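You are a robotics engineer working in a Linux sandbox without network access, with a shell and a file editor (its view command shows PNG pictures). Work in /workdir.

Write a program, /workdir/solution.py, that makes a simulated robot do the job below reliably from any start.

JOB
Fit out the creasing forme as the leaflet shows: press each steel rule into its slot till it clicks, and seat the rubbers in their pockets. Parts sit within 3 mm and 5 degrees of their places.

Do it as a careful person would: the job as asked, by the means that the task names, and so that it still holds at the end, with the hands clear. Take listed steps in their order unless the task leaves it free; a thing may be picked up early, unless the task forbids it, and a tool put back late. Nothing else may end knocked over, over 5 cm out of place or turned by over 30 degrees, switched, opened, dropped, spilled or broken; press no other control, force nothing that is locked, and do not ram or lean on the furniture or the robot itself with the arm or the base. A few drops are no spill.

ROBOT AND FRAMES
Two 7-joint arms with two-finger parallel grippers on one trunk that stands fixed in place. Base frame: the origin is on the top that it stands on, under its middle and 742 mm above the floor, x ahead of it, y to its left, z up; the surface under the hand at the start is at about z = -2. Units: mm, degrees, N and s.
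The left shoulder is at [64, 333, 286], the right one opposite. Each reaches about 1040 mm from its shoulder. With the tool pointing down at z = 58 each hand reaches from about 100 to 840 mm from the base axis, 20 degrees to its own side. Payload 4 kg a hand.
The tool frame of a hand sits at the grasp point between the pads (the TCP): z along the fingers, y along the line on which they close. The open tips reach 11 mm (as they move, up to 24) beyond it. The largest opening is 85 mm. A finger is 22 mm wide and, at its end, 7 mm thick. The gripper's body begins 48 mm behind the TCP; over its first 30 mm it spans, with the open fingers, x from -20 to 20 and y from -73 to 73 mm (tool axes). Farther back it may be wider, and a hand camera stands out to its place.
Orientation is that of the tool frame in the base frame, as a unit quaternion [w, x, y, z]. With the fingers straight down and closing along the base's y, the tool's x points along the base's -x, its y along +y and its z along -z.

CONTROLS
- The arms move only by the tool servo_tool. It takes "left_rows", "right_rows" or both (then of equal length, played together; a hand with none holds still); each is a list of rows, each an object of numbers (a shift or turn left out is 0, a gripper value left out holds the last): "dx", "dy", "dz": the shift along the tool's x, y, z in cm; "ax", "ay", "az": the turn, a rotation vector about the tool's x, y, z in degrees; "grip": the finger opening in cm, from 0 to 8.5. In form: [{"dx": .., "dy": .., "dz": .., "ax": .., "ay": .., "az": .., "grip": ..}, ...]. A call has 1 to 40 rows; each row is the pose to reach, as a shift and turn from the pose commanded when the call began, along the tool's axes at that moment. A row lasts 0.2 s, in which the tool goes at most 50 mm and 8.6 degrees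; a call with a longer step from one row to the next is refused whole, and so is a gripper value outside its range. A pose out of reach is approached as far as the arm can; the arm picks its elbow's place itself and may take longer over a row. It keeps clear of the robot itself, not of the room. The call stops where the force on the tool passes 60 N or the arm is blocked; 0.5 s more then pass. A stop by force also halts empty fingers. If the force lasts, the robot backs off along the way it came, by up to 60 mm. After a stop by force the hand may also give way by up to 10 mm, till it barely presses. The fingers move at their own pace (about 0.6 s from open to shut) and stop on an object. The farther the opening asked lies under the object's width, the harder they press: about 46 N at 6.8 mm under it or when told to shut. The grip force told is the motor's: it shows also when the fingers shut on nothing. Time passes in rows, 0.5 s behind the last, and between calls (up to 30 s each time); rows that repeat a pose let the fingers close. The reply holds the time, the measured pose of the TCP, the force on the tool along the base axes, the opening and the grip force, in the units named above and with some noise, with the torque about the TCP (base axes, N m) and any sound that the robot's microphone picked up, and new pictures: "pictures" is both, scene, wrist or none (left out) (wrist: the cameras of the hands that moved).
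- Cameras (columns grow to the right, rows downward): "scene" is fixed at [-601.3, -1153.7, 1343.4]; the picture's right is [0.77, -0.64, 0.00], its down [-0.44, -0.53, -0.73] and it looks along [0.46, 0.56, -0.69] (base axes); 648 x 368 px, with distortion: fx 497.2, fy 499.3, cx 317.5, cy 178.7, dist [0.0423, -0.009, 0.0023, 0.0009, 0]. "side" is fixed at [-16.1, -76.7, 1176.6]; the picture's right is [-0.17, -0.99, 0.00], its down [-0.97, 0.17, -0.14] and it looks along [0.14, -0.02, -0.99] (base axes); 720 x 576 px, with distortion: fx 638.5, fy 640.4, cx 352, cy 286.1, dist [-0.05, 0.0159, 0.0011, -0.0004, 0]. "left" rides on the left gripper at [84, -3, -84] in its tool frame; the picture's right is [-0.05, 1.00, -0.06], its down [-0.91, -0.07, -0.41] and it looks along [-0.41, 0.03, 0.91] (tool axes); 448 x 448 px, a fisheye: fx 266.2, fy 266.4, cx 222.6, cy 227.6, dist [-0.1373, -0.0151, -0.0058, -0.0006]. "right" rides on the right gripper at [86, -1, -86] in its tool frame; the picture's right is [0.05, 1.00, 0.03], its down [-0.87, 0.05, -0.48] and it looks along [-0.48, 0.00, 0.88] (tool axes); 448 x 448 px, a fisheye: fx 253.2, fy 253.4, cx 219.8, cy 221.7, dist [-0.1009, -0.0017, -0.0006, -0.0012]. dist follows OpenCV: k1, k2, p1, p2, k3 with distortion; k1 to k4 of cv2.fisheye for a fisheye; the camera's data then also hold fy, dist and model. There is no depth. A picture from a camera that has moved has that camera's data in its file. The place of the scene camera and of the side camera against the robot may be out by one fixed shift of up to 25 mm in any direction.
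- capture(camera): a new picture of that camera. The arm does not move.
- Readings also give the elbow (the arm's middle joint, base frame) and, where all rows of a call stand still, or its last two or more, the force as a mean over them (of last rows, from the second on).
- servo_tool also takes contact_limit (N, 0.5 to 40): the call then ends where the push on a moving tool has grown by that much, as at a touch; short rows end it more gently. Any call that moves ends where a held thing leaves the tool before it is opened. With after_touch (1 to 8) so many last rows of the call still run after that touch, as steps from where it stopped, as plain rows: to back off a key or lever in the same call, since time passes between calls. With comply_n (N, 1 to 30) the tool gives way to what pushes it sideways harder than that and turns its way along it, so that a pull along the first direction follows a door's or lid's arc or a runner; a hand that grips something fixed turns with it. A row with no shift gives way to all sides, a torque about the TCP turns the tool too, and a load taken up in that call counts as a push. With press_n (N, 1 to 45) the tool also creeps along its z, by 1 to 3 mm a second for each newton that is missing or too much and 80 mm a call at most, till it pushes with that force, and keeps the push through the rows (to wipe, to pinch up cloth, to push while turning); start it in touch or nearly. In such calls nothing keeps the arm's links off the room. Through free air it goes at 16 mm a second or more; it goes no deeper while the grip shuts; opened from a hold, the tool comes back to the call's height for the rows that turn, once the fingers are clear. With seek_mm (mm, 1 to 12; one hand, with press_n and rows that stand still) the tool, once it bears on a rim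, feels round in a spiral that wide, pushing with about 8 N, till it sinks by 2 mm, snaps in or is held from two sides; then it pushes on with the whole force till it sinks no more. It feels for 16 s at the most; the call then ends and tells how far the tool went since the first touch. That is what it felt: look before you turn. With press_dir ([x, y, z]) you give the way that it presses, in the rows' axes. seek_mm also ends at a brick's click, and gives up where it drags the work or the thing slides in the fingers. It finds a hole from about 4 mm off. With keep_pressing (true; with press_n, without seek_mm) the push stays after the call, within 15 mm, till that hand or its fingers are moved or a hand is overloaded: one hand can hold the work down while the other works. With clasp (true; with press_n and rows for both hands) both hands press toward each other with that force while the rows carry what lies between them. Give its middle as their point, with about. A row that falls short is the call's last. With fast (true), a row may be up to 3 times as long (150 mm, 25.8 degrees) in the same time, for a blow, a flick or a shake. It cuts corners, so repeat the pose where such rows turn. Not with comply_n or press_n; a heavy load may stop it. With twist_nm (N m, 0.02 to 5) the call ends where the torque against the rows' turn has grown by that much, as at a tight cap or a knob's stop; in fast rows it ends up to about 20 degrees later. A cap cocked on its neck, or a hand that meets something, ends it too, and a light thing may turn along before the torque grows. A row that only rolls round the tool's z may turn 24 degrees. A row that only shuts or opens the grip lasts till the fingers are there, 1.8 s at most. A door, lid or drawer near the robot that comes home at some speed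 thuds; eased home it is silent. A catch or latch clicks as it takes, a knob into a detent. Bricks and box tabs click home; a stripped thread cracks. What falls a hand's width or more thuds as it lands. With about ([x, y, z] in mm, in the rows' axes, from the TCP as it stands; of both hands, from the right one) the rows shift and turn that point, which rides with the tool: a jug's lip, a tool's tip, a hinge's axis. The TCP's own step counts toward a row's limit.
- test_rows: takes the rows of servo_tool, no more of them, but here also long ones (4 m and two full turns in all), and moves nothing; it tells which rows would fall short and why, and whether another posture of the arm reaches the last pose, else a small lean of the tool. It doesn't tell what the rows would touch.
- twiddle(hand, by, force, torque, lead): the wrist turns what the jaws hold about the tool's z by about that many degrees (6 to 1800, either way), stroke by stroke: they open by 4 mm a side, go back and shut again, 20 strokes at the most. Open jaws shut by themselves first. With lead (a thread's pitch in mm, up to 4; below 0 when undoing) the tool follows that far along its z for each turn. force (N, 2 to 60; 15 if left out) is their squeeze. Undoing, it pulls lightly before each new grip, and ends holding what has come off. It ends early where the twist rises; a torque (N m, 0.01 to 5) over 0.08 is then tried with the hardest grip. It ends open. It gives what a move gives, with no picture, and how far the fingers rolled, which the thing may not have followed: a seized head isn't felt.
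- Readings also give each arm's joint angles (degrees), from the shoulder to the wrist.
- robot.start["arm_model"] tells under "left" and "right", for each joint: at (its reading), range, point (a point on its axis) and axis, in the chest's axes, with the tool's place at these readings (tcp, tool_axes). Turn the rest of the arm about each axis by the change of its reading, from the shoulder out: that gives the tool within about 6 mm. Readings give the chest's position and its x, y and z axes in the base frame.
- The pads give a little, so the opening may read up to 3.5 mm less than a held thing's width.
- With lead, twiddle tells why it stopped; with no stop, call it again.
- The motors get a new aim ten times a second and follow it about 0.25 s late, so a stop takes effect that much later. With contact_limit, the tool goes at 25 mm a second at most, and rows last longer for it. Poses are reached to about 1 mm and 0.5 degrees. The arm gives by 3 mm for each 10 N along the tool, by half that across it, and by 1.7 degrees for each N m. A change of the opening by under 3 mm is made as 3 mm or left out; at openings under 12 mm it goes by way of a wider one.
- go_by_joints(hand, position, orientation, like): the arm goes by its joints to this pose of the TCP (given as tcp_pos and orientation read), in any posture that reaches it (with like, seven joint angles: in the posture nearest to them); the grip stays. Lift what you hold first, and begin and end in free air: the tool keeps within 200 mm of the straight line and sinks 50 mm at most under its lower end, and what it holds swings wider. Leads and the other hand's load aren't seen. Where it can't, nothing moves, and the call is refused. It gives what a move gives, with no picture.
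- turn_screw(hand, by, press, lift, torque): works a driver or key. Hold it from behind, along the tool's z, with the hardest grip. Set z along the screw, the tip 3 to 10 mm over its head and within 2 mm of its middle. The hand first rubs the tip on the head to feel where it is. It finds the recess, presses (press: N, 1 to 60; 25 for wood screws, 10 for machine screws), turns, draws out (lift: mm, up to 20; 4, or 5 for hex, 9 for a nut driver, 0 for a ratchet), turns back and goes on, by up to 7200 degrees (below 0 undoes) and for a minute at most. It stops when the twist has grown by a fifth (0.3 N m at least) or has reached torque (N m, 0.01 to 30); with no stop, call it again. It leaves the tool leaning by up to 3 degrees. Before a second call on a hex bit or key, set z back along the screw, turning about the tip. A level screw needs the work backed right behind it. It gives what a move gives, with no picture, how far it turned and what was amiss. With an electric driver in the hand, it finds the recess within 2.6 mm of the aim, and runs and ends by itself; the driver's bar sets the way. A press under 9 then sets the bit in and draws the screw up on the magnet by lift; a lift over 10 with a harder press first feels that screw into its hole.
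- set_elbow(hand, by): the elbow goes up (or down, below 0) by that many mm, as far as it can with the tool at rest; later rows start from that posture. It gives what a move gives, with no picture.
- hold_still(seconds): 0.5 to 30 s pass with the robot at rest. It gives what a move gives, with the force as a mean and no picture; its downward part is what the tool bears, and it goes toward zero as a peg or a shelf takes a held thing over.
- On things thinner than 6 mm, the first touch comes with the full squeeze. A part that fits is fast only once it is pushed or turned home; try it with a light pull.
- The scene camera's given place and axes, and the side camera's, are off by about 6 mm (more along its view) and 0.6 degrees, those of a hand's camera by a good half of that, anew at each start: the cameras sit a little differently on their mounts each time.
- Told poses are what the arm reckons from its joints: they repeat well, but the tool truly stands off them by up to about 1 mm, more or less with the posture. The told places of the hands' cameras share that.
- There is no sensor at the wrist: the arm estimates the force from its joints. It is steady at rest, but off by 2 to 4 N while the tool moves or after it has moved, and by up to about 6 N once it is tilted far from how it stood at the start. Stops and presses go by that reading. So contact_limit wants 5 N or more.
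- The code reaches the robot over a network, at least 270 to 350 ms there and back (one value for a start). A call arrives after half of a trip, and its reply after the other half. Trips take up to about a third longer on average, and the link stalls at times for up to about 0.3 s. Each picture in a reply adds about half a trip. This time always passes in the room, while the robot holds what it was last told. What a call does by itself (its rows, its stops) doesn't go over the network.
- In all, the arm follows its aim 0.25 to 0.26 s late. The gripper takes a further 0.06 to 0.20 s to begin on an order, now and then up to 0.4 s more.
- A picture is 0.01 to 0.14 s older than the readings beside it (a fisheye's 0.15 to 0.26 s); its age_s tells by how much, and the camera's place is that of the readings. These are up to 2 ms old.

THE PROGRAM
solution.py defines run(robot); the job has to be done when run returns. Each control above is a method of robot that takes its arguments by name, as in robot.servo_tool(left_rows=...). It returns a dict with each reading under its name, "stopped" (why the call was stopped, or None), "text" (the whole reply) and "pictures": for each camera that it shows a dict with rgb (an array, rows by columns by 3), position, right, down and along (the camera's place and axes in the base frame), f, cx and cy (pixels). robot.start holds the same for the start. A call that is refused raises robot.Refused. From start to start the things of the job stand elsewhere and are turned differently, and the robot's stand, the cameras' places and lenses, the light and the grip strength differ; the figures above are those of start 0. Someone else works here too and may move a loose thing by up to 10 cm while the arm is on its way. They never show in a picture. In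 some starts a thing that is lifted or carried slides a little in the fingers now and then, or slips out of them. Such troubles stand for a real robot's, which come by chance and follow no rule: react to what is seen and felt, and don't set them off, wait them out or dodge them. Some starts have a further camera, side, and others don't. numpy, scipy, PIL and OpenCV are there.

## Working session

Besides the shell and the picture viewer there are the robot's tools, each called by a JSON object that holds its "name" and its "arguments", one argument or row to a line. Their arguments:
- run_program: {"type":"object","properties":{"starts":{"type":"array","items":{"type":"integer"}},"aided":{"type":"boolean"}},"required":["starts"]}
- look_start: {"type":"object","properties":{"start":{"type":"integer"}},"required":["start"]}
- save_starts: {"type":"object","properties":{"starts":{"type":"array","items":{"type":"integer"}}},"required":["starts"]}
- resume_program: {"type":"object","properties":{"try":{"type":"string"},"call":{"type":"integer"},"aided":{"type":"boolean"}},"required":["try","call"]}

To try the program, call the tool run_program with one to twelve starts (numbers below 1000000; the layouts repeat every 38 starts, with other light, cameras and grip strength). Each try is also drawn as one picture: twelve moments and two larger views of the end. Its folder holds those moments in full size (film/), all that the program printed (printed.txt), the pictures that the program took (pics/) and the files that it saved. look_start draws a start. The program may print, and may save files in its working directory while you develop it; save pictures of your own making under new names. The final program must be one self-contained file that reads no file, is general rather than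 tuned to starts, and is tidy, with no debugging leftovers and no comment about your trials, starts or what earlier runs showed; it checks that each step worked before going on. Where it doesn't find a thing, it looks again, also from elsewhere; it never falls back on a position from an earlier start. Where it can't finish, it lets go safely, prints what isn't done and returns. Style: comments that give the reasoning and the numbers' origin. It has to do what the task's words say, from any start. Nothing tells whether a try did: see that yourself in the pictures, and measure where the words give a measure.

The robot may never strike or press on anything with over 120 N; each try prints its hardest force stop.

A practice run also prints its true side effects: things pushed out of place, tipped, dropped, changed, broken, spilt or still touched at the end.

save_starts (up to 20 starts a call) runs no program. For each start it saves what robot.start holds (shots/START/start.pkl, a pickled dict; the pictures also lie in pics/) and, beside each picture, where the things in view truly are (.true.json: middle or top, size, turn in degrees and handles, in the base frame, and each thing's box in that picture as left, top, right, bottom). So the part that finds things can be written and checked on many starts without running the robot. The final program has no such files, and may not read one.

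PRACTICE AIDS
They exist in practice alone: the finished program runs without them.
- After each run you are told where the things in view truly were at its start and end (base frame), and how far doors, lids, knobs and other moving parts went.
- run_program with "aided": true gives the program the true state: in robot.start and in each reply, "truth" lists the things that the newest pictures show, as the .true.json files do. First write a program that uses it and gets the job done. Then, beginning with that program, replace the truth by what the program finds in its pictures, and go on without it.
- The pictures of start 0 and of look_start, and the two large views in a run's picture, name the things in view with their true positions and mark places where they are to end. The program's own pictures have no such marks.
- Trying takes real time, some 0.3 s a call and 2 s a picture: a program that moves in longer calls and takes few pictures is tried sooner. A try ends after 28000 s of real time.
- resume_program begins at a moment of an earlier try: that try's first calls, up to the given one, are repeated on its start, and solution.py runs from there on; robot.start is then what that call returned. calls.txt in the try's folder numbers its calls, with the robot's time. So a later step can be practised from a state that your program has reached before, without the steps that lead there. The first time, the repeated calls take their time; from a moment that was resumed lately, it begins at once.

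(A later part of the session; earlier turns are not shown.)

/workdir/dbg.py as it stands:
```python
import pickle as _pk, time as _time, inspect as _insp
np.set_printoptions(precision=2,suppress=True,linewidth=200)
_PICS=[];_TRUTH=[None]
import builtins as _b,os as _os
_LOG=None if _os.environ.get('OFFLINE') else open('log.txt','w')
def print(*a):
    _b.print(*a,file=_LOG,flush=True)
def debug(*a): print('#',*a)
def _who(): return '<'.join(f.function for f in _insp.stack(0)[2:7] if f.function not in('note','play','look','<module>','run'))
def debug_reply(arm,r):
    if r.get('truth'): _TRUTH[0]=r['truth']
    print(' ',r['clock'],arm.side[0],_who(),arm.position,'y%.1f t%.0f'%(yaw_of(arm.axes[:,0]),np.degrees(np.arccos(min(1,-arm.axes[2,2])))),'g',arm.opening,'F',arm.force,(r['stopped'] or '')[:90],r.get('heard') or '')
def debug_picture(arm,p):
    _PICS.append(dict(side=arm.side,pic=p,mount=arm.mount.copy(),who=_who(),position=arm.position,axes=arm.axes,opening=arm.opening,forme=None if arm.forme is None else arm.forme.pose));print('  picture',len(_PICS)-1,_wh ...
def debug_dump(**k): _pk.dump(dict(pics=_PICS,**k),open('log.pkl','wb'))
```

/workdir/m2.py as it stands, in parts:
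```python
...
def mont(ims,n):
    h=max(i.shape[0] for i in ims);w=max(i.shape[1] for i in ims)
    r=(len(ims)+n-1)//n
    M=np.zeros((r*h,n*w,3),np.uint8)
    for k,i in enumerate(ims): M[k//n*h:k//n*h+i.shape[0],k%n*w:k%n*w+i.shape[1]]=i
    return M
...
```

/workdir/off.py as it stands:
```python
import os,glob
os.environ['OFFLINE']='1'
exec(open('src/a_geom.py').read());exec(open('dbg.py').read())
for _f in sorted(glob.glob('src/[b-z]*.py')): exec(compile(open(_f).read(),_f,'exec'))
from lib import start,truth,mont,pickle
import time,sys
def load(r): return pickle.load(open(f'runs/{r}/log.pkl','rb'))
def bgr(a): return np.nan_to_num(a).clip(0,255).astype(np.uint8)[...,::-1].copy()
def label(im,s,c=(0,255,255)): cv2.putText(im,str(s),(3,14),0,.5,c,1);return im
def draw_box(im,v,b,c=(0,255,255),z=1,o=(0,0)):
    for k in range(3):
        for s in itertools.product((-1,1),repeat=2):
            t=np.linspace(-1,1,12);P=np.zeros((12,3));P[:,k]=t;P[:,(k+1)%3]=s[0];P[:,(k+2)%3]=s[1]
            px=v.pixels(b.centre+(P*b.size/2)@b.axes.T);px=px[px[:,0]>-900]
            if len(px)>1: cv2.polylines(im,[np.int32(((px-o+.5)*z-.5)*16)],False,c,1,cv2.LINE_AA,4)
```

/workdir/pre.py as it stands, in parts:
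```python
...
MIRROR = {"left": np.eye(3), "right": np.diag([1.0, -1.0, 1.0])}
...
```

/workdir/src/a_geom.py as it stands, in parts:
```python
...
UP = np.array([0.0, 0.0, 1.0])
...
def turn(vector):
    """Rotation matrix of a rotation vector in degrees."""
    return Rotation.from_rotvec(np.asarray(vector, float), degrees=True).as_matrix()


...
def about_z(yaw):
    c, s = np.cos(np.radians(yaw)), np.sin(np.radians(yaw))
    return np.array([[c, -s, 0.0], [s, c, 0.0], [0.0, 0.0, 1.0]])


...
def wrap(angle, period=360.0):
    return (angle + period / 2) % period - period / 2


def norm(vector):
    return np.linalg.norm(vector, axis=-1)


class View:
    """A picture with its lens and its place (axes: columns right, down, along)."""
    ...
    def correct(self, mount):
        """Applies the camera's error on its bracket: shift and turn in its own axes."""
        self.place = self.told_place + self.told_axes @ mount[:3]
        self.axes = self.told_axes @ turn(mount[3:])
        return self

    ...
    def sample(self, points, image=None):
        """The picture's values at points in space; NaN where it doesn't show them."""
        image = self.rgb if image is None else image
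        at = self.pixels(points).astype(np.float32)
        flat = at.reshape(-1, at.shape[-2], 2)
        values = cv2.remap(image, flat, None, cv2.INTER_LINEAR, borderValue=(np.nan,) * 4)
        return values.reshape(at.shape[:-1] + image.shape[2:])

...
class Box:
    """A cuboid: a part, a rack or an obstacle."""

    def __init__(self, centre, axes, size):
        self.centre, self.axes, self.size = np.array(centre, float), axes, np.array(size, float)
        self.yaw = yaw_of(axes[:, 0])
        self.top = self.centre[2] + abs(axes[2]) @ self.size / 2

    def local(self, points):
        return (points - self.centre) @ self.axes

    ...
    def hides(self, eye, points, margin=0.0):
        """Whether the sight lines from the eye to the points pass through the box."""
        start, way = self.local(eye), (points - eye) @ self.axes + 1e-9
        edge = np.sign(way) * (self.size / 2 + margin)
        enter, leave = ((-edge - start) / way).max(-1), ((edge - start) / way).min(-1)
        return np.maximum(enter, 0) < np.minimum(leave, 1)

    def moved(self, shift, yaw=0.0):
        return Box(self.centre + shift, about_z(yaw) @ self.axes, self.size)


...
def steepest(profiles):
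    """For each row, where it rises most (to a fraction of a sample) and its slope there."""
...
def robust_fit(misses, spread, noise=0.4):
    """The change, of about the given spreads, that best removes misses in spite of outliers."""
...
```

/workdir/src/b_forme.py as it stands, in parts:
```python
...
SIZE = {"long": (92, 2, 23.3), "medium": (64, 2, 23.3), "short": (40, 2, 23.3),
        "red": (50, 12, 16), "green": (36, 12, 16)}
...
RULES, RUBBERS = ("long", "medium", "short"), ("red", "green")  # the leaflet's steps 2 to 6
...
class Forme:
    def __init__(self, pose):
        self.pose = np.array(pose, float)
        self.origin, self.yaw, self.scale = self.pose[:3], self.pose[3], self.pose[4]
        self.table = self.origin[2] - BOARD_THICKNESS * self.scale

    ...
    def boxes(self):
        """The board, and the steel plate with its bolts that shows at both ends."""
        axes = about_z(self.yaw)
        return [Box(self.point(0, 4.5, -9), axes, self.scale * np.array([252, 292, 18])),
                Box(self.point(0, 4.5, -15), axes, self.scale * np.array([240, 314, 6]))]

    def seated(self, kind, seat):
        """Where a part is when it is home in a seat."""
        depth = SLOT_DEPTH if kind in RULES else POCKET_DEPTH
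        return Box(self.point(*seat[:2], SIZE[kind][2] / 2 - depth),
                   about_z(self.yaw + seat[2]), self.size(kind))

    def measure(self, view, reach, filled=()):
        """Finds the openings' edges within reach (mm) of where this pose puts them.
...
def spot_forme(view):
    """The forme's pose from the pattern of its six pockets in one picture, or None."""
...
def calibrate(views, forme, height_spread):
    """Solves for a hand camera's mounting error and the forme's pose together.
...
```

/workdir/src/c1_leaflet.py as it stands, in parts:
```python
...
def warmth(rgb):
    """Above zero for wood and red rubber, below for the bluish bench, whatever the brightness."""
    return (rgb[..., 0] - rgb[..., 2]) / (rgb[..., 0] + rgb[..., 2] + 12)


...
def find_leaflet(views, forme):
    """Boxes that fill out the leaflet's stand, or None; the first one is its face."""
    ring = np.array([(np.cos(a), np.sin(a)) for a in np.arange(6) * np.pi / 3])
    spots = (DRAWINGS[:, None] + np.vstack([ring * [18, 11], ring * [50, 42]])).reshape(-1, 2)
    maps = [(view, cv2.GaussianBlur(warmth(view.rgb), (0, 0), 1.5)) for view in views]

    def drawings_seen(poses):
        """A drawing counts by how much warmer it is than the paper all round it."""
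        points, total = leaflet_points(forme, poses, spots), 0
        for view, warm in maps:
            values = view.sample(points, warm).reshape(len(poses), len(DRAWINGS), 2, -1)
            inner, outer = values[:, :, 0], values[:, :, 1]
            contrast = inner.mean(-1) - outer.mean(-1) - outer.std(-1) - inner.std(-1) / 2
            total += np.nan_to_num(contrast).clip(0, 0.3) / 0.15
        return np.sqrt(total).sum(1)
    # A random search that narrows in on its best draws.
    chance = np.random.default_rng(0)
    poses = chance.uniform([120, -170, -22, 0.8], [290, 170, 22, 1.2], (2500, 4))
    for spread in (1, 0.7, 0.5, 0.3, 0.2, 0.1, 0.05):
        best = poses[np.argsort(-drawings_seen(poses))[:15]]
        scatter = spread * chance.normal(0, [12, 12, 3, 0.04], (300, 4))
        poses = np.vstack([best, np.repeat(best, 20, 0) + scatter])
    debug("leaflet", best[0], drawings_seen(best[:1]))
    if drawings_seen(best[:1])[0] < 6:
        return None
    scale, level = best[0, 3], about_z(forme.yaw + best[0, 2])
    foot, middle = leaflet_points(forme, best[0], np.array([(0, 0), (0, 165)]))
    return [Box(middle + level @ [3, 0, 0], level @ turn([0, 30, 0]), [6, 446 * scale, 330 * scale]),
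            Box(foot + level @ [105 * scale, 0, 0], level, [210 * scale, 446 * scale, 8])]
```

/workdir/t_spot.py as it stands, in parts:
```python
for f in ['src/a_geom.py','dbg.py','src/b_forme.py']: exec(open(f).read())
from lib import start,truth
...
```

View /workdir/v/a.png

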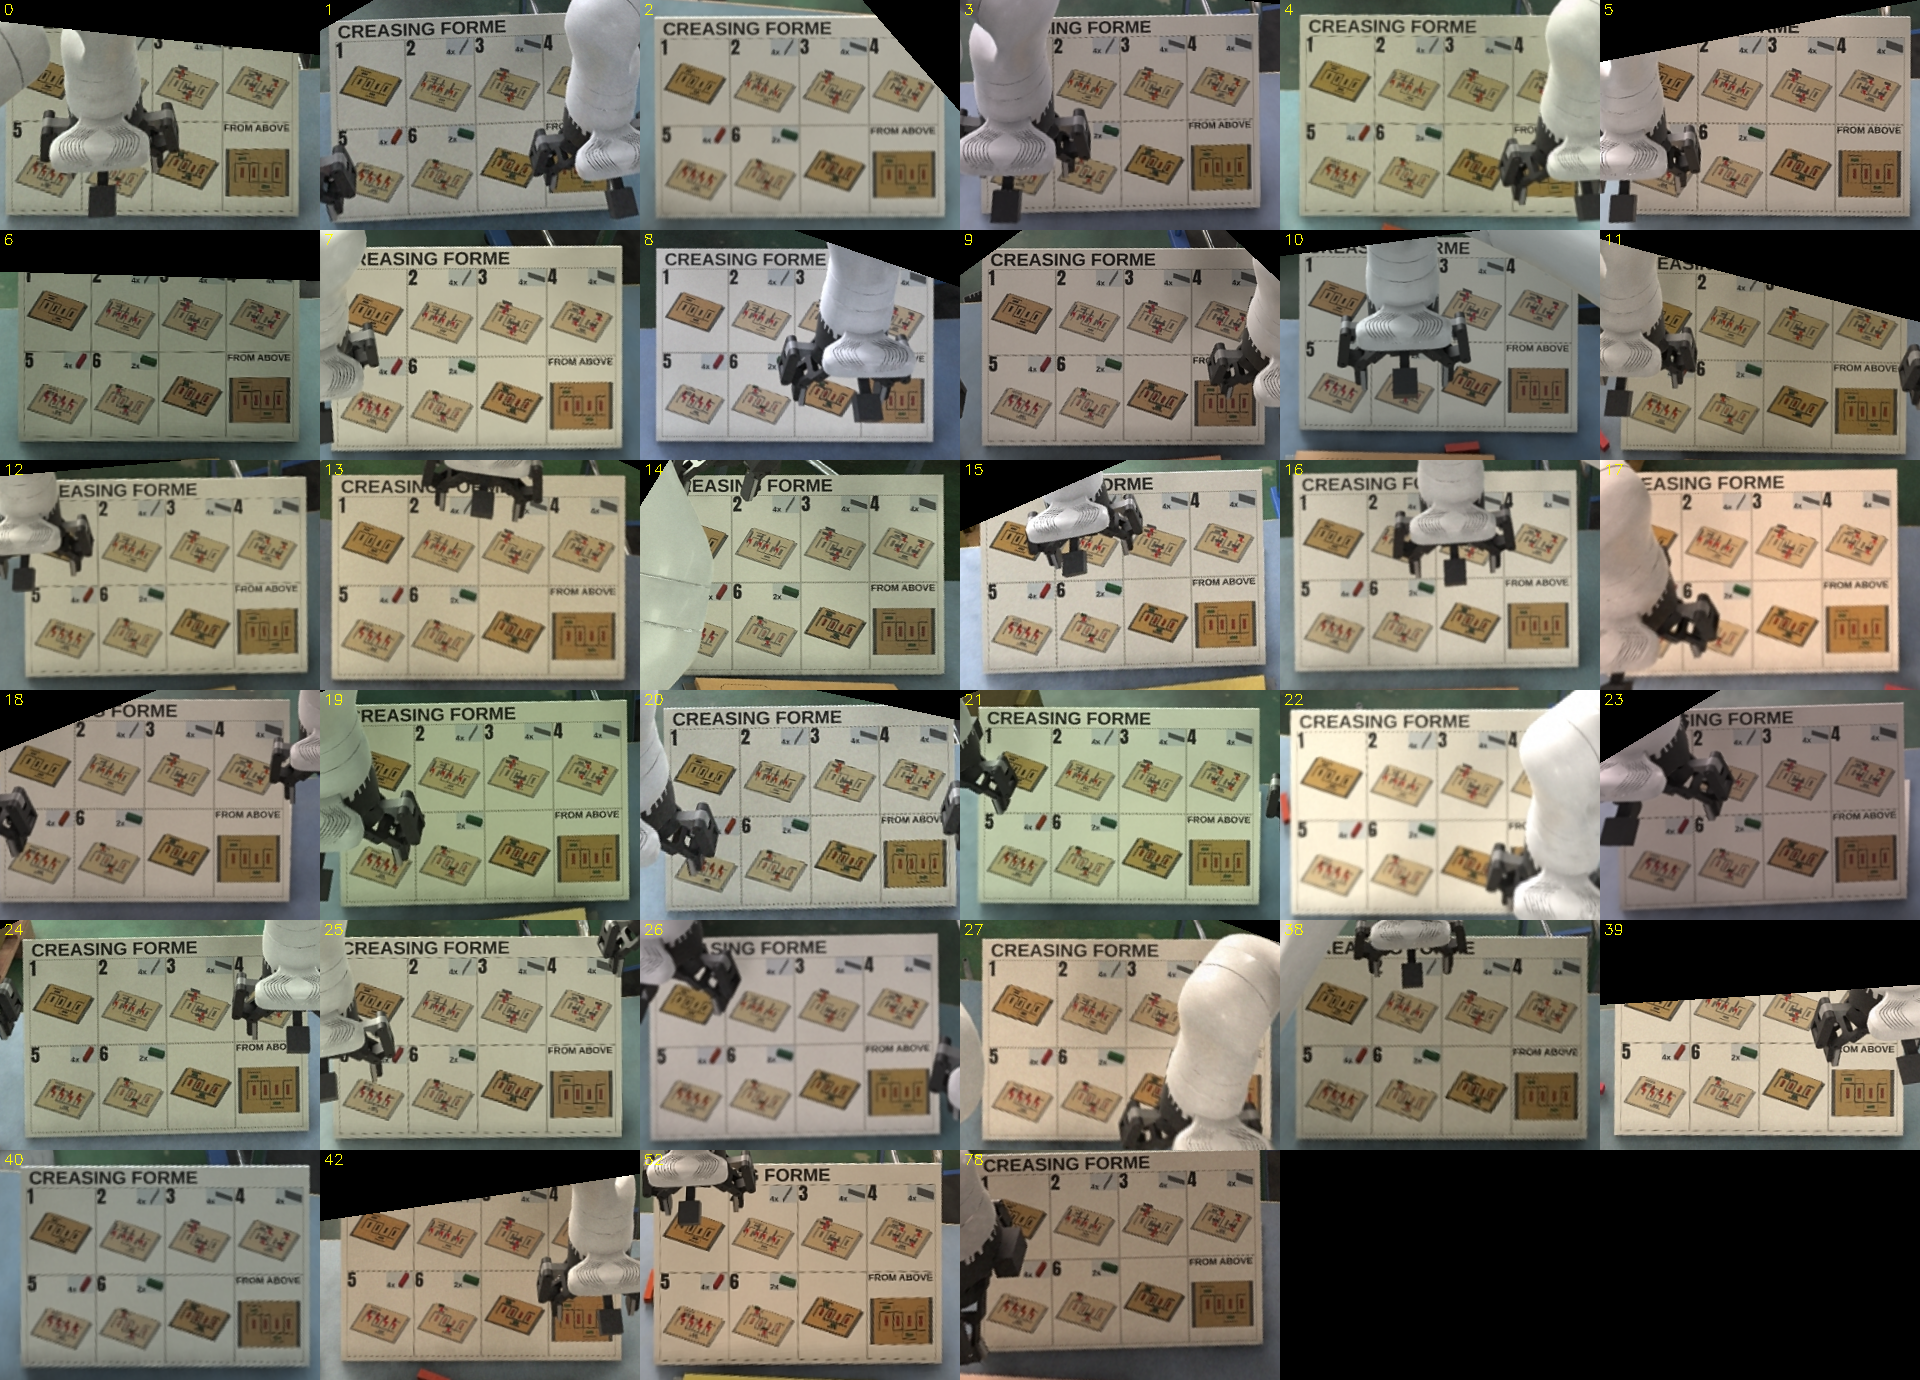

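```bash
cd /workdir && cat >> off.py <<'E'
def cal(r):
    L=load(r);out={}
    for side in MIRROR:
        P=[p for p in L['pics'] if p['side']==side]
        if not P: continue
        if P[-1]['forme'] is not None: out[side]=P[-1]['mount'],Forme(P[-1]['forme'])
        else:
            V=[View(p['pic']) for p in P]
            f=max([(len(f.measure(v,1.5)[0]),k,f) for k,v in enumerate(V) for f in [spot_forme(v)] if f])[2]
            out[side]=calibrate(V,f,8)
    for p in L['pics']:
        p['view']=View(p['pic']).correct(out[p['side']][0]);p['f']=out[p['side']][1]
    return L
E
cat > t_leaf2.py <<'E'
from off import *
ims=[]
for r in ['009_start2','009_start4','010_start10','010_start5','010_start19','010_start26']:
    L=cal(r);P=L['pics'][:7];B=find_leaflet([p['view'] for p in P],P[0]['f'])
    for k in (0,2):
        v=P[k]['view'];im=bgr(v.rgb)
        for b in B: draw_box(im,v,b,(255,0,255))
        ims.append(im)
cv2.imwrite('v/a.png',mont(ims,4))
E
python3 t_leaf2.py | grep leaf
```

```text
# leaflet [ 162.87 -109.45    2.85    0.88] [10.72]
# leaflet [177.69  17.86  -0.78   0.95] [12.76]
# leaflet [175.62 -53.96  -0.63   0.98] [8.86]
# leaflet [167.08 -47.92  -1.1    0.96] [11.46]
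# leaflet [158.45  -4.27  -6.39   0.94] [14.7]
# leaflet [167.64  26.12  11.83   0.88] [14.37]
```

View /workdir/v/a.png

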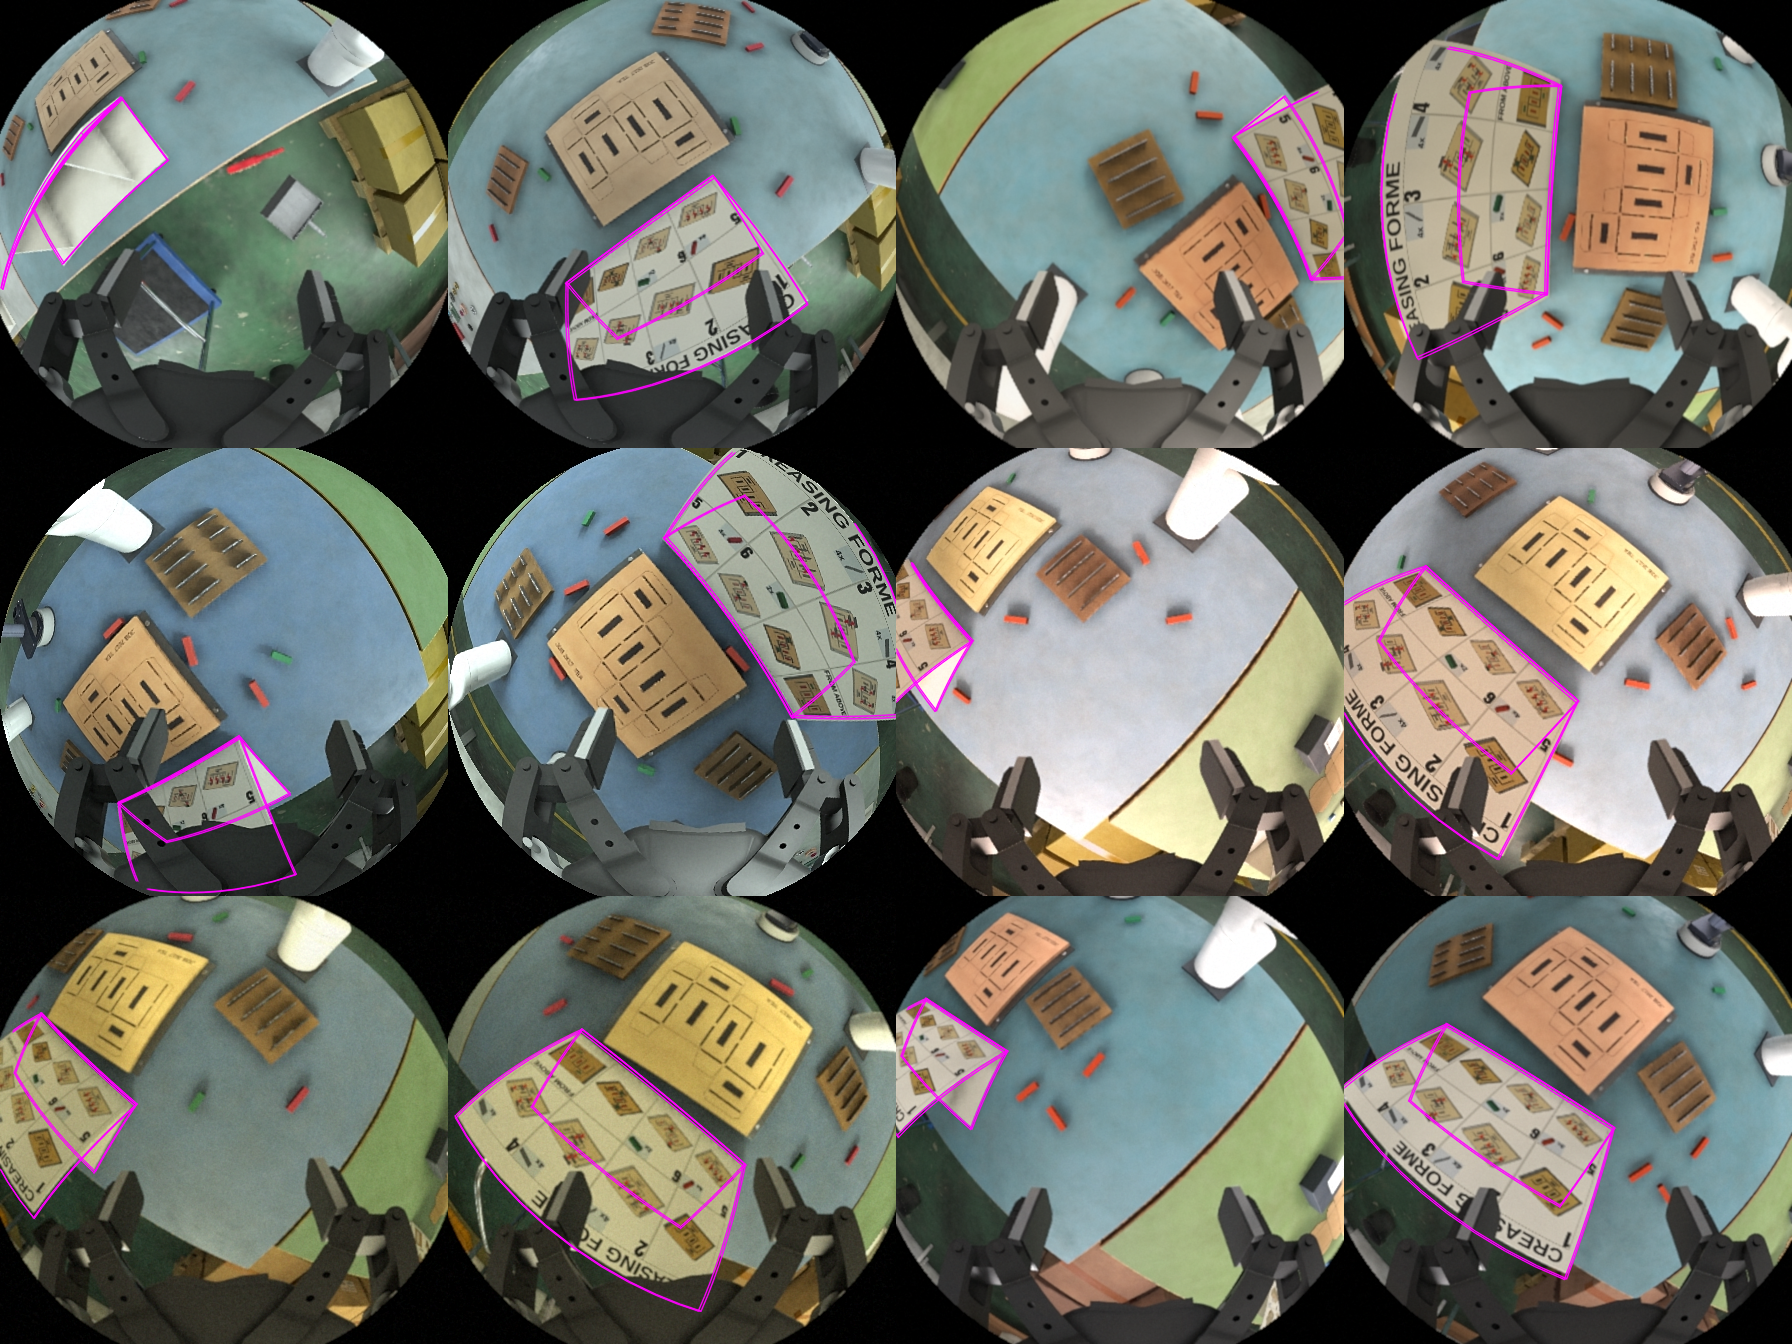

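```bash
cd /workdir && cat > v3.py <<'E'
from off import *
ims=[]
for r in ['009_start2','009_start4','010_start10']:
    L=cal(r)
    for k,p in enumerate(L['pics']):
        if p['forme'] is None: continue
        im=bgr(p['view'].rgb)[90:290,124:324]
        ims.append(label(cv2.resize(im,None,fx=1.9,fy=1.9,interpolation=cv2.INTER_CUBIC),f'{r} {k}'))
cv2.imwrite('v/a.png',mont(ims,5))
E
python3 v3.py
```

```text
(no output)
```

View /workdir/v/a.png

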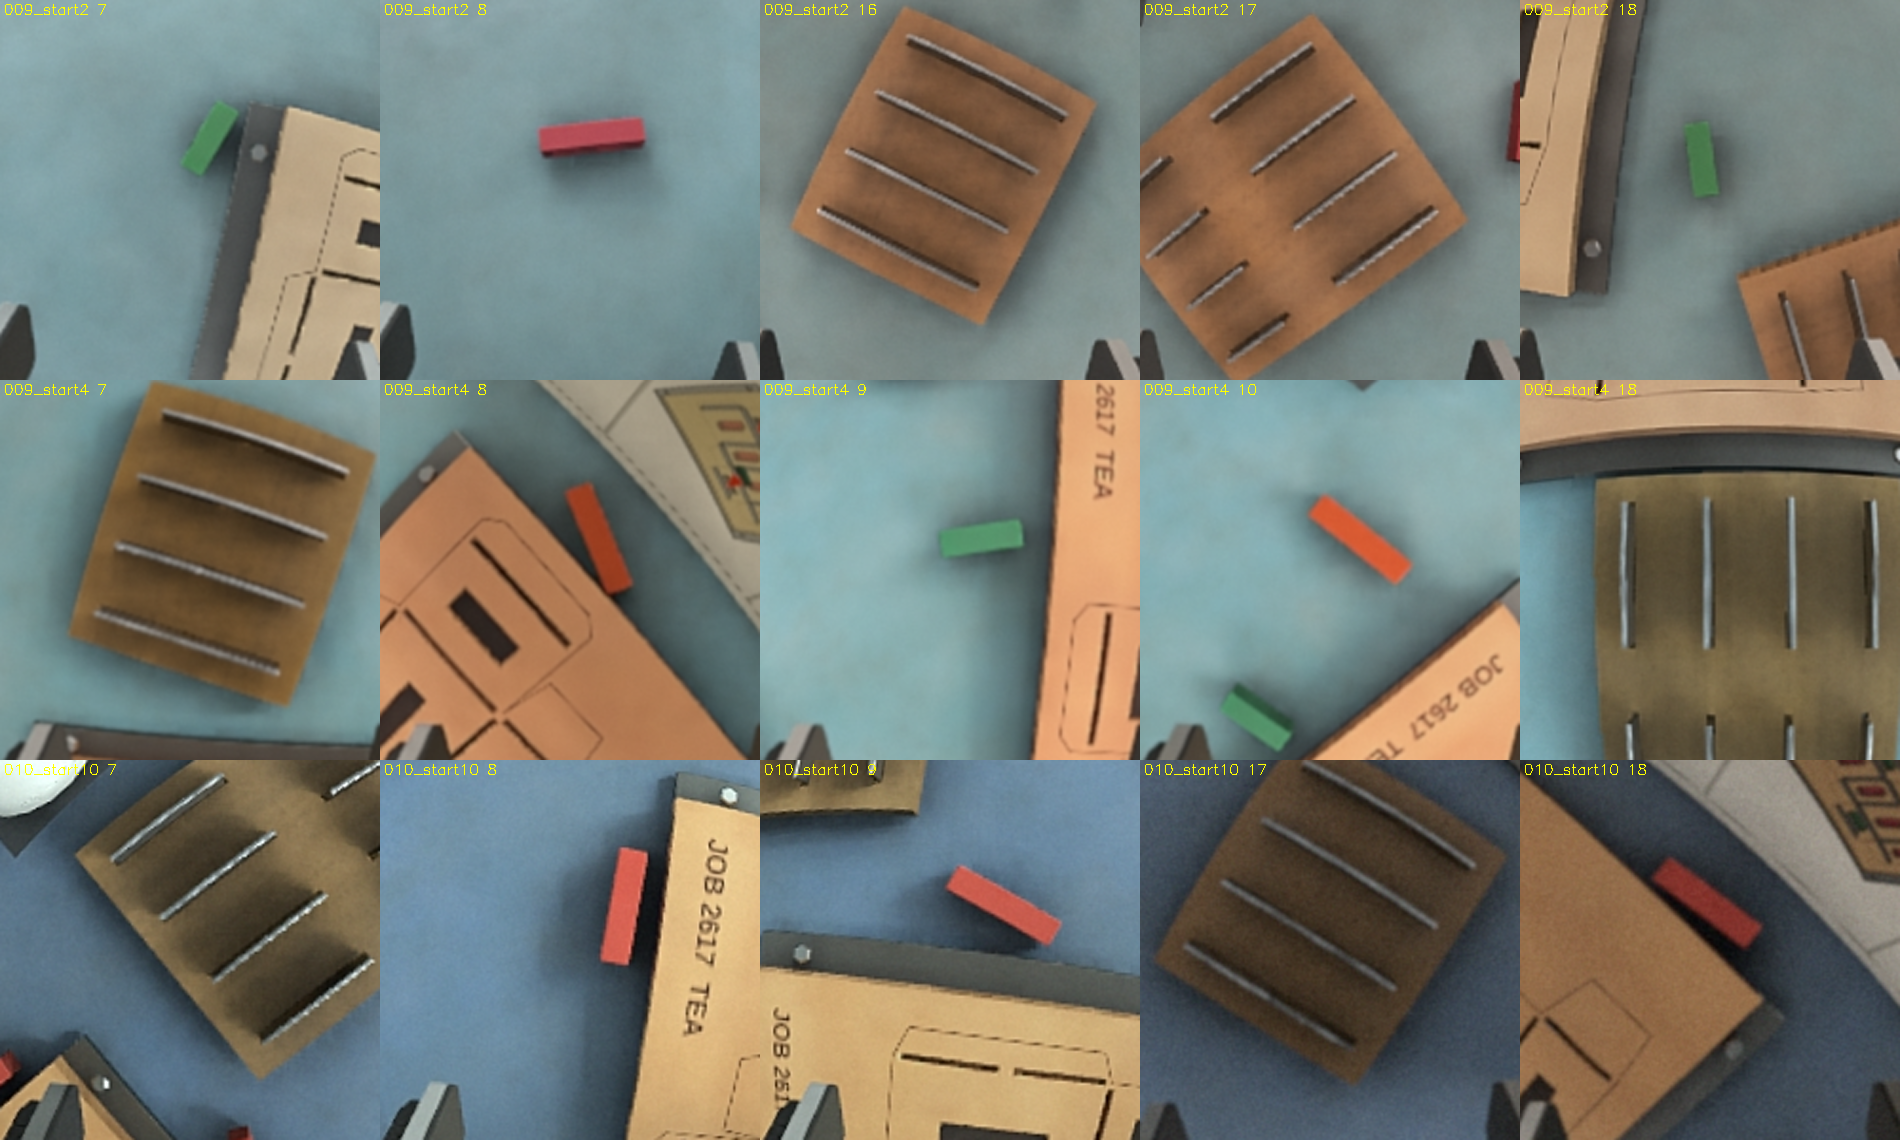

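```bash
cd /workdir && python3 - <<'E'
s=open('src/c1_leaflet.py').read()
a=s.index("    return [Box(middle")
s=s[:a]+'''    face = Box(middle + level @ [3, 0, 0], level @ turn([0, 30, 0]), [6, 446 * scale, 330 * scale])
    # Behind the face: the foot plate, 210 deep, and the ribs on it, as steps.
    steps = [((105, 0, 4), (210, 446, 8)), ((130, 0, 40), (160, 420, 80)),
             ((160, 0, 85), (100, 420, 170)), ((175, 0, 125), (50, 420, 250))]
    return [face] + [Box(foot + scale * level @ centre, level, scale * np.array(size))
                     for centre, size in steps]
'''
open('src/c1_leaflet.py','w').write(s)
s=open('src/a_geom.py').read()
s=s.replace('''    def __init__(self, centre, axes, size):
        self.centre, self.axes, self.size = np.array(centre, float), axes, np.array(size, float)
''','''    def __init__(self, centre, axes, size, kind=None):
        self.centre, self.axes, self.size = np.array(centre, float), axes, np.array(size, float)
        self.kind = kind
''').replace("about_z(yaw) @ self.axes, self.size)","about_z(yaw) @ self.axes, self.size, self.kind)")
open('src/a_geom.py','w').write(s)
s=open('src/b_forme.py').read()
s=s.replace("about_z(self.yaw + seat[2]), self.size(kind))","about_z(self.yaw + seat[2]), self.size(kind), kind)")
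open('src/b_forme.py','w').write(s)
E
cat > src/c2_parts.py <<'E'


# ---------------------------------------------------------------- racks and loose parts

# The two wooden racks at nominal size, and where the rules stand in them.
RACK_SIZE = {"long rack": (120, 140, 16), "mixed rack": (164, 144, 16)}
RACK_SLOTS = {"long rack": [("long", 0, y) for y in (-51, -17, 17, 51)],
              "mixed rack": [(kind, x, y) for kind, x in (("medium", 36), ("short", -50))
                             for y in (-54, -18, 18, 54)]}
RACK_FLOOR = 7.3  # height of a racked rule's foot over the bench


def tint(rgb, kind):
    """A colour measure that is higher on this kind of thing than on all that may lie round it."""
    red, green, blue = np.moveaxis(rgb, -1, 0)
    if kind == "red":
        return (red - green) / (red + green + 12)
    if kind == "green":
        return 1.5 * (green - np.maximum(red, blue)) / (green + np.maximum(red, blue) + 12)
    return warmth(rgb)


def outline(box, eye):
    """Points along the box's outline as seen from the eye, and the way out of it at each."""
    points, normals = [], []
    facing = box.local(eye)
    for k, s, t in itertools.product(range(3), (-1, 1), (-1, 1)):
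        i, j = (k + 1) % 3, (k + 2) % 3
        if (s * facing[i] > box.size[i] / 2) == (t * facing[j] > box.size[j] / 2):
            continue
        out = s * box.size[i] / 2 * box.axes[:, i] + t * box.size[j] / 2 * box.axes[:, j]
        sight = box.centre + out - eye
        normal = np.cross(box.axes[:, k], sight / norm(sight))
        count = int(np.sqrt(box.size[k]) * norm(normal) * 1.5)
        for share in (np.arange(count) + 0.5) / max(count, 1) - 0.5:
            points.append(box.centre + out + 0.8 * share * box.size[k] * box.axes[:, k])
            normals.append(normal / norm(normal) * np.sign(normal @ out))
    return np.array(points), np.array(normals)


def fit_outline(view, box, screens=(), reaches=(7, 4, 2, 2)):
    """Shifts and turns a box on its support until its outline lies on its colour's edge.

    Also gives the share of the outline, where no screen hides it, that was found there.
    """
    colour, found = tint(view.rgb, box.kind), 0.0
    for reach in reaches:
        points, normals = outline(box, view.place)
        grain = view.grain(points, normals)
        step = (reach + 2 * grain) / 20
        probes = points[:, None] + (np.arange(-20, 21) * step[:, None])[..., None] * normals[:, None]
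        profile = view.sample(probes, colour)
        shown = np.isfinite(profile).all(1)
        for screen in screens:
            shown &= ~screen.hides(view.place, points, 0.7)
        index, slope = steepest(-np.nan_to_num(profile))
        good = shown & (slope * grain / step > 0.025)
        if good.sum() < 0.4 * len(good):
            return box, 0.0
        offset = (index - 20) * step
        # Blur moves all of a colour edge outwards or inwards alike: the fourth unknown.
        effect = np.c_[normals[:, :2], np.radians(np.cross(points - box.centre, normals)[:, 2]), grain]

        def misses(x):
            return ((offset - effect @ x) / grain)[good]
        change = robust_fit(misses, [reach, reach, 3 * reach, 0.2])
        box = box.moved(np.r_[change[:2], 0], change[2])
        found = (abs(misses(change)) < 0.8).sum() / max(shown.sum(), 0.7 * len(shown))
    box.bloat = change[3]  # debug
    return box, found * (abs(change[3]) < 1.3)


def racked_rules(rack):
    """The rules of a full rack."""
    scale = rack.size[2] / RACK_SIZE[rack.kind][2]
    height = RACK_FLOOR + (SIZE["long"][2] - RACK_SIZE[rack.kind][2]) / 2
    return [Box(rack.centre + scale * rack.axes @ [x, y, height], rack.axes,
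                scale * np.array(SIZE[kind]), kind) for kind, x, y in RACK_SLOTS[rack.kind]]
E
cat >> off.py <<'E'
def kind_of(t):
    n=t['name']
    for k in RULES:
        if n.startswith(k): return k
    if n.startswith('ej'): return 'red' if max(t['size'])>43 else 'green'
def true_parts(T,s):
    out=[]
    for t in T:
        k=kind_of(t)
        if k: out.append(Box(t['centre'],about_z(t['yaw']+(90 if k in('long','red') else 0)),s*np.array(SIZE[k]),k))
    return out
def true_racks(parts,f):
    out=[];s=f.scale
    P=[p for p in parts if p.kind=='long']
    if len(P)==4: out.append(Box(np.r_[np.mean([p.centre for p in P],0)[:2],f.table+8*s],P[0].axes,s*np.array(RACK_SIZE['long rack']),'long rack'))
    P=[p for p in parts if p.kind=='medium'];Q=[p for p in parts if p.kind=='short']
    if len(P)==4 and Q:
        c=np.mean([p.centre for p in P],0);ax=P[0].axes
        if (Q[0].centre-c)@ax[:,0]>0: ax=about_z(180)@ax
        out.append(Box(np.r_[(c-36*s*ax[:,0])[:2],f.table+8*s],ax,s*np.array(RACK_SIZE['mixed rack']),'mixed rack'))
    return out
E
python3 -c "
from off import *
L=load('009_start4')
for t in L['start']['truth']: print(t)"
```

```text
{'name': 'ejection rubber', 'centre': [574.0, 433.0, 7.0], 'size': [12.0, 52.0, 17.0], 'yaw': 124.0, 'tilt': 0, 'foot_top_z': [-1.0, 15.0]}
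{'name': 'ejection rubber', 'centre': [168.0, 226.0, 7.0], 'size': [12.0, 52.0, 17.0], 'yaw': -85.0, 'tilt': 0, 'foot_top_z': [-1.0, 15.0]}
{'name': 'ejection rubber', 'centre': [503.0, 157.0, 7.0], 'size': [12.0, 52.0, 17.0], 'yaw': 157.0, 'tilt': 0, 'foot_top_z': [-1.0, 15.0]}
{'name': 'ejection rubber', 'centre': [542.0, 365.0, 7.0], 'size': [12.0, 52.0, 17.0], 'yaw': 47.0, 'tilt': 0, 'foot_top_z': [-1.0, 15.0]}
{'name': 'ejection rubber', 'centre': [192.0, 125.0, 7.0], 'size': [37.0, 12.0, 17.0], 'yaw': 8.0, 'tilt': 0, 'foot_top_z': [-1.0, 15.0]}
{'name': 'ejection rubber', 'centre': [158.0, -232.0, 7.0], 'size': [37.0, 12.0, 17.0], 'yaw': -91.0, 'tilt': 0, 'foot_top_z': [-1.0, 15.0]}
{'name': 'long creasing rule', 'centre': [370.0, 425.0, 18.0], 'size': [2.0, 95.0, 24.0], 'yaw': 71.0, 'tilt': 0, 'foot_top_z': [6.0, 30.0]}
{'name': 'long creasing rule', 'centre': [359.0, 391.0, 18.0], 'size': [2.0, 95.0, 24.0], 'yaw': 71.0, 'tilt': 0, 'foot_top_z': [6.0, 30.0]}
{'name': 'long creasing rule', 'centre': [347.0, 358.0, 18.0], 'size': [2.0, 95.0, 24.0], 'yaw': 71.0, 'tilt': 0, 'foot_top_z': [6.0, 30.0]}
{'name': 'long creasing rule', 'centre': [336.0, 325.0, 18.0], 'size': [2.0, 95.0, 24.0], 'yaw': 71.0, 'tilt': 0, 'foot_top_z': [6.0, 30.0]}
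{'name': 'medium creasing rule', 'centre': [307.0, -126.0, 18.0], 'size': [66.0, 2.0, 24.0], 'yaw': 86.0, 'tilt': 0, 'foot_top_z': [6.0, 30.0]}
{'name': 'medium creasing rule', 'centre': [344.0, -128.0, 18.0], 'size': [66.0, 2.0, 24.0], 'yaw': 86.0, 'tilt': 0, 'foot_top_z': [6.0, 30.0]}
{'name': 'medium creasing rule', 'centre': [381.0, -131.0, 18.0], 'size': [66.0, 2.0, 24.0], 'yaw': 86.0, 'tilt': 0, 'foot_top_z': [6.0, 30.0]}
{'name': 'medium creasing rule', 'centre': [418.0, -133.0, 18.0], 'size': [66.0, 2.0, 24.0], 'yaw': 86.0, 'tilt': 0, 'foot_top_z': [6.0, 30.0]}
{'name': 'short creasing rule', 'centre': [301.0, -214.0, 18.0], 'size': [41.0, 2.0, 24.0], 'yaw': 86.0, 'tilt': 0, 'foot_top_z': [6.0, 30.0]}
{'name': 'short creasing rule', 'centre': [338.0, -217.0, 18.0], 'size': [41.0, 2.0, 24.0], 'yaw': 86.0, 'tilt': 0, 'foot_top_z': [6.0, 30.0]}
```

```bash
cd /workdir && cat > t_out.py <<'E'
from off import *
debug=lambda *a:None
ims=[]
for r in ['009_start2','009_start4','010_start10']:
    L=cal(r)
    for k,p in enumerate(L['pics']):
        if p['forme'] is None: continue
        f,v=p['f'],p['view'];parts=true_parts(L['start']['truth'],f.scale)
        things=true_racks(parts,f)+[q for q in parts if q.kind in RUBBERS]
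        t=min(things,key=lambda b:norm((b.centre-v.place)[:2]));t.centre[2]=f.table+8*f.scale
        b,q=fit_outline(v,t.moved([2,-2,0],2),f.boxes())
        print(r,k,t.kind,t.local(b.centre)[:2],'%.2f q%.2f bloat %.2f'%(wrap(b.yaw-t.yaw),q,b.bloat),f.table)
        if 'rack' in b.kind:
            im=cv2.resize(bgr(v.rgb)[60:320,94:354],None,fx=2.4,fy=2.4,interpolation=cv2.INTER_CUBIC)
            draw_box(im,v,b,(255,0,255),2.4,(94,60))
            R=racked_rules(b);e=[]
            for u in R:
                s=np.arange(-20,21)*.2;w=v.rgb[...,2].copy()
                ends=[(steepest(-v.sample(u.centre+u.size[2]/2*UP+sg*(u.size[0]/2+s)[None,:,None]*u.axes[:,0],w))[0][0]-20)*.2 for sg in(1,-1)]
                pr=v.sample(u.centre+u.size[2]/2*UP+s[None,:,None]*u.axes[:,1]+np.linspace(-15,15,20)[:,None,None]*u.axes[:,0],w).mean(0)
                e.append([(ends[0]-ends[1])/2,ends[0]+ends[1],s[pr.argmax()]])
            print(np.array(e).T)
            ims.append(im)
cv2.imwrite('v/a.png',mont(ims,3))
E
python3 t_out.py | grep -v '^#'
```

```text
009_start2 7 green [ 0.3 -0.9] -0.09 q1.00 bloat 0.27 -1.4161544978369882
009_start2 8 red [-0.8  -1.03] -0.27 q0.97 bloat -0.10 -1.4161544978369882
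009_start2 16 long rack [-0.3   0.22] -0.12 q1.00 bloat 0.48 -0.8071864910286415
[[-0.39 -0.21 -0.37 -0.52]
 [ 0.4   0.27  0.14  0.58]
 [-0.2   0.    0.    0.  ]]
009_start2 17 mixed rack [ 0.12 -1.05] 0.41 q1.00 bloat 0.42 -0.8071864910286415
[[ 0.49  0.13  0.09  0.4  -0.18  0.9  -0.   -0.23]
 [-0.04 -0.06  0.    0.25  0.14 -0.38  0.13  0.37]
 [-0.2   0.2   0.   -0.2  -0.2   0.2   0.4   0.2 ]]
009_start2 18 green [-0.38  0.06] 0.13 q1.00 bloat 0.13 -0.8071864910286415
009_start4 7 long rack [0.67 0.67] -0.16 q1.00 bloat 0.14 -1.3003105257280865
[[-0.42 -0.16 -1.24 -0.63]
 [-0.18  0.4  -0.62  0.47]
 [-0.6  -0.6  -0.6  -0.6 ]]
009_start4 8 red [ 0.45 -1.  ] -0.30 q0.97 bloat 0.88 -1.3003105257280865
009_start4 9 green [ 0.31 -0.32] -0.83 q1.00 bloat 0.55 -1.3003105257280865
009_start4 10 red [-0.57 -0.58] 0.51 q1.00 bloat 0.56 -1.3003105257280865
009_start4 18 mixed rack [-0.24  1.33] 0.05 q0.95 bloat 0.43 -1.3092989578339953
[[-0.58 -0.63 -0.56 -0.27 -1.07 -0.49 -0.79 -0.54]
 [-0.36  0.15 -0.11 -0.81  0.29  0.34  0.68 -0.61]
 [-0.2   0.   -0.4  -0.2  -0.8  -1.2  -0.6  -0.2 ]]
010_start10 7 mixed rack [1.2  0.55] -0.02 q1.00 bloat 0.35 0.08736928491882878
[[-0.42  0.1  -1.23 -0.3  -0.18 -0.12 -0.05 -0.26]
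 [-0.05 -0.99 -1.15 -0.38 -0.7  -0.55 -0.62 -0.39]
 [ 1.    0.8   0.6   0.6   1.2   1.    0.8   0.8 ]]
010_start10 8 red [1.02 0.57] 0.04 q0.87 bloat 1.00 0.08736928491882878
010_start10 9 red [ 0.58 -1.23] -0.08 q1.00 bloat 0.62 0.08736928491882878
010_start10 17 long rack [0.03 0.1 ] 0.49 q0.96 bloat 0.63 -0.24474535962081134
[[ 0.38  0.36  0.26 -0.07]
 [ 1.93  0.38  0.95  0.24]
 [-0.2   0.    0.    0.  ]]
010_start10 18 red [0.87 0.87] 0.36 q0.50 bloat 0.48 -0.24474535962081134
```

```bash
cd /workdir && cp src/c2_parts.py /tmp/c2.bak && python3 - <<'E'
s=open('src/c2_parts.py').read()
s=s.replace('''        offset = (index - 20) * step
''','''        offset = (index - 20) * step
        if reach <= 2:
            bright = np.nan_to_num(view.sample(probes)) @ (np.array([1,1,0]) if box.kind=='red' else np.array([1,0,1]) if 'rack' in box.kind else np.array([0,1,1]))
            lin = np.nan_to_num((profile - profile[:, -4:].mean(1, keepdims=True)) * (bright + 12))
            offset = (steepest(-lin)[0] - 20) * step
''')
open('src/c2_parts.py','w').write(s)
E
python3 t_out.py | grep -v '^#'; cp /tmp/c2.bak src/c2_parts.py
```

```text
009_start2 7 green [ 0.3 -0.5] 0.50 q1.00 bloat 0.02 -1.4161544978369882
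009_start2 8 red [-0.78 -0.97] -0.10 q0.70 bloat -0.06 -1.4161544978369882
009_start2 16 long rack [-0.37  0.17] -0.07 q1.00 bloat 0.18 -0.8071864910286415
[[-0.35 -0.14 -0.3  -0.42]
 [ 0.33  0.29  0.17  0.64]
 [-0.2   0.    0.    0.2 ]]
009_start2 17 mixed rack [ 0.   -0.99] 0.46 q1.00 bloat 0.22 -0.8071864910286415
[[ 0.5   0.29  0.32  0.53 -0.11  0.99  0.13 -0.07]
 [-0.01 -0.01  0.18  0.21  0.15 -0.38  0.1   0.34]
 [-0.2   0.    0.   -0.2  -0.2   0.2   0.4   0.2 ]]
009_start2 18 green [-0.55  0.02] -0.29 q1.00 bloat -0.05 -0.8071864910286415
009_start4 7 long rack [0.47 0.47] -0.12 q1.00 bloat 0.16 -1.3003105257280865
[[-0.42  0.09 -0.43 -0.34]
 [-0.47  0.02  0.83  0.46]
 [-0.4  -0.4  -0.4  -0.4 ]]
009_start4 8 red [ 0.04 -0.81] -0.01 q1.00 bloat 0.12 -1.3003105257280865
009_start4 9 green [ 0.05 -0.11] -0.47 q1.00 bloat 0.15 -1.3003105257280865
009_start4 10 red [-0.5  -0.47] 0.34 q1.00 bloat 0.15 -1.3003105257280865
009_start4 18 mixed rack [-0.94  1.21] 0.09 q1.00 bloat 0.32 -1.3092989578339953
[[ 0.06  0.06  0.18  0.49 -0.4   0.22 -0.08  0.2 ]
 [-0.29  0.13 -0.13 -0.89  0.18  0.29  0.67 -0.6 ]
 [-0.2   0.   -0.4   0.   -0.6  -1.   -0.4   0.  ]]
010_start10 7 mixed rack [0.8  0.84] -0.10 q1.00 bloat 0.11 0.08736928491882878
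[[ 0.03  0.48 -0.85  0.01  0.37  0.37  0.43  0.04]
 [ 0.2  -0.82 -1.32 -0.2  -0.79 -0.81 -0.67 -0.14]
 [ 0.8   0.6   0.4   0.4   0.8   0.6   0.4   0.4 ]]
010_start10 8 red [0.95 0.15] -0.45 q1.00 bloat 0.11 0.08736928491882878
010_start10 9 red [ 0.77 -0.87] 0.09 q1.00 bloat -0.02 0.08736928491882878
010_start10 17 long rack [ 0.03 -0.04] 0.40 q0.99 bloat 0.29 -0.24474535962081134
[[ 0.45  0.3   0.26 -0.21]
 [ 1.82  0.28  0.91  0.17]
 [ 0.    0.    0.    0.2 ]]
010_start10 18 red [ 0.09 -0.16] 0.55 q1.00 bloat 0.33 -0.24474535962081134
```

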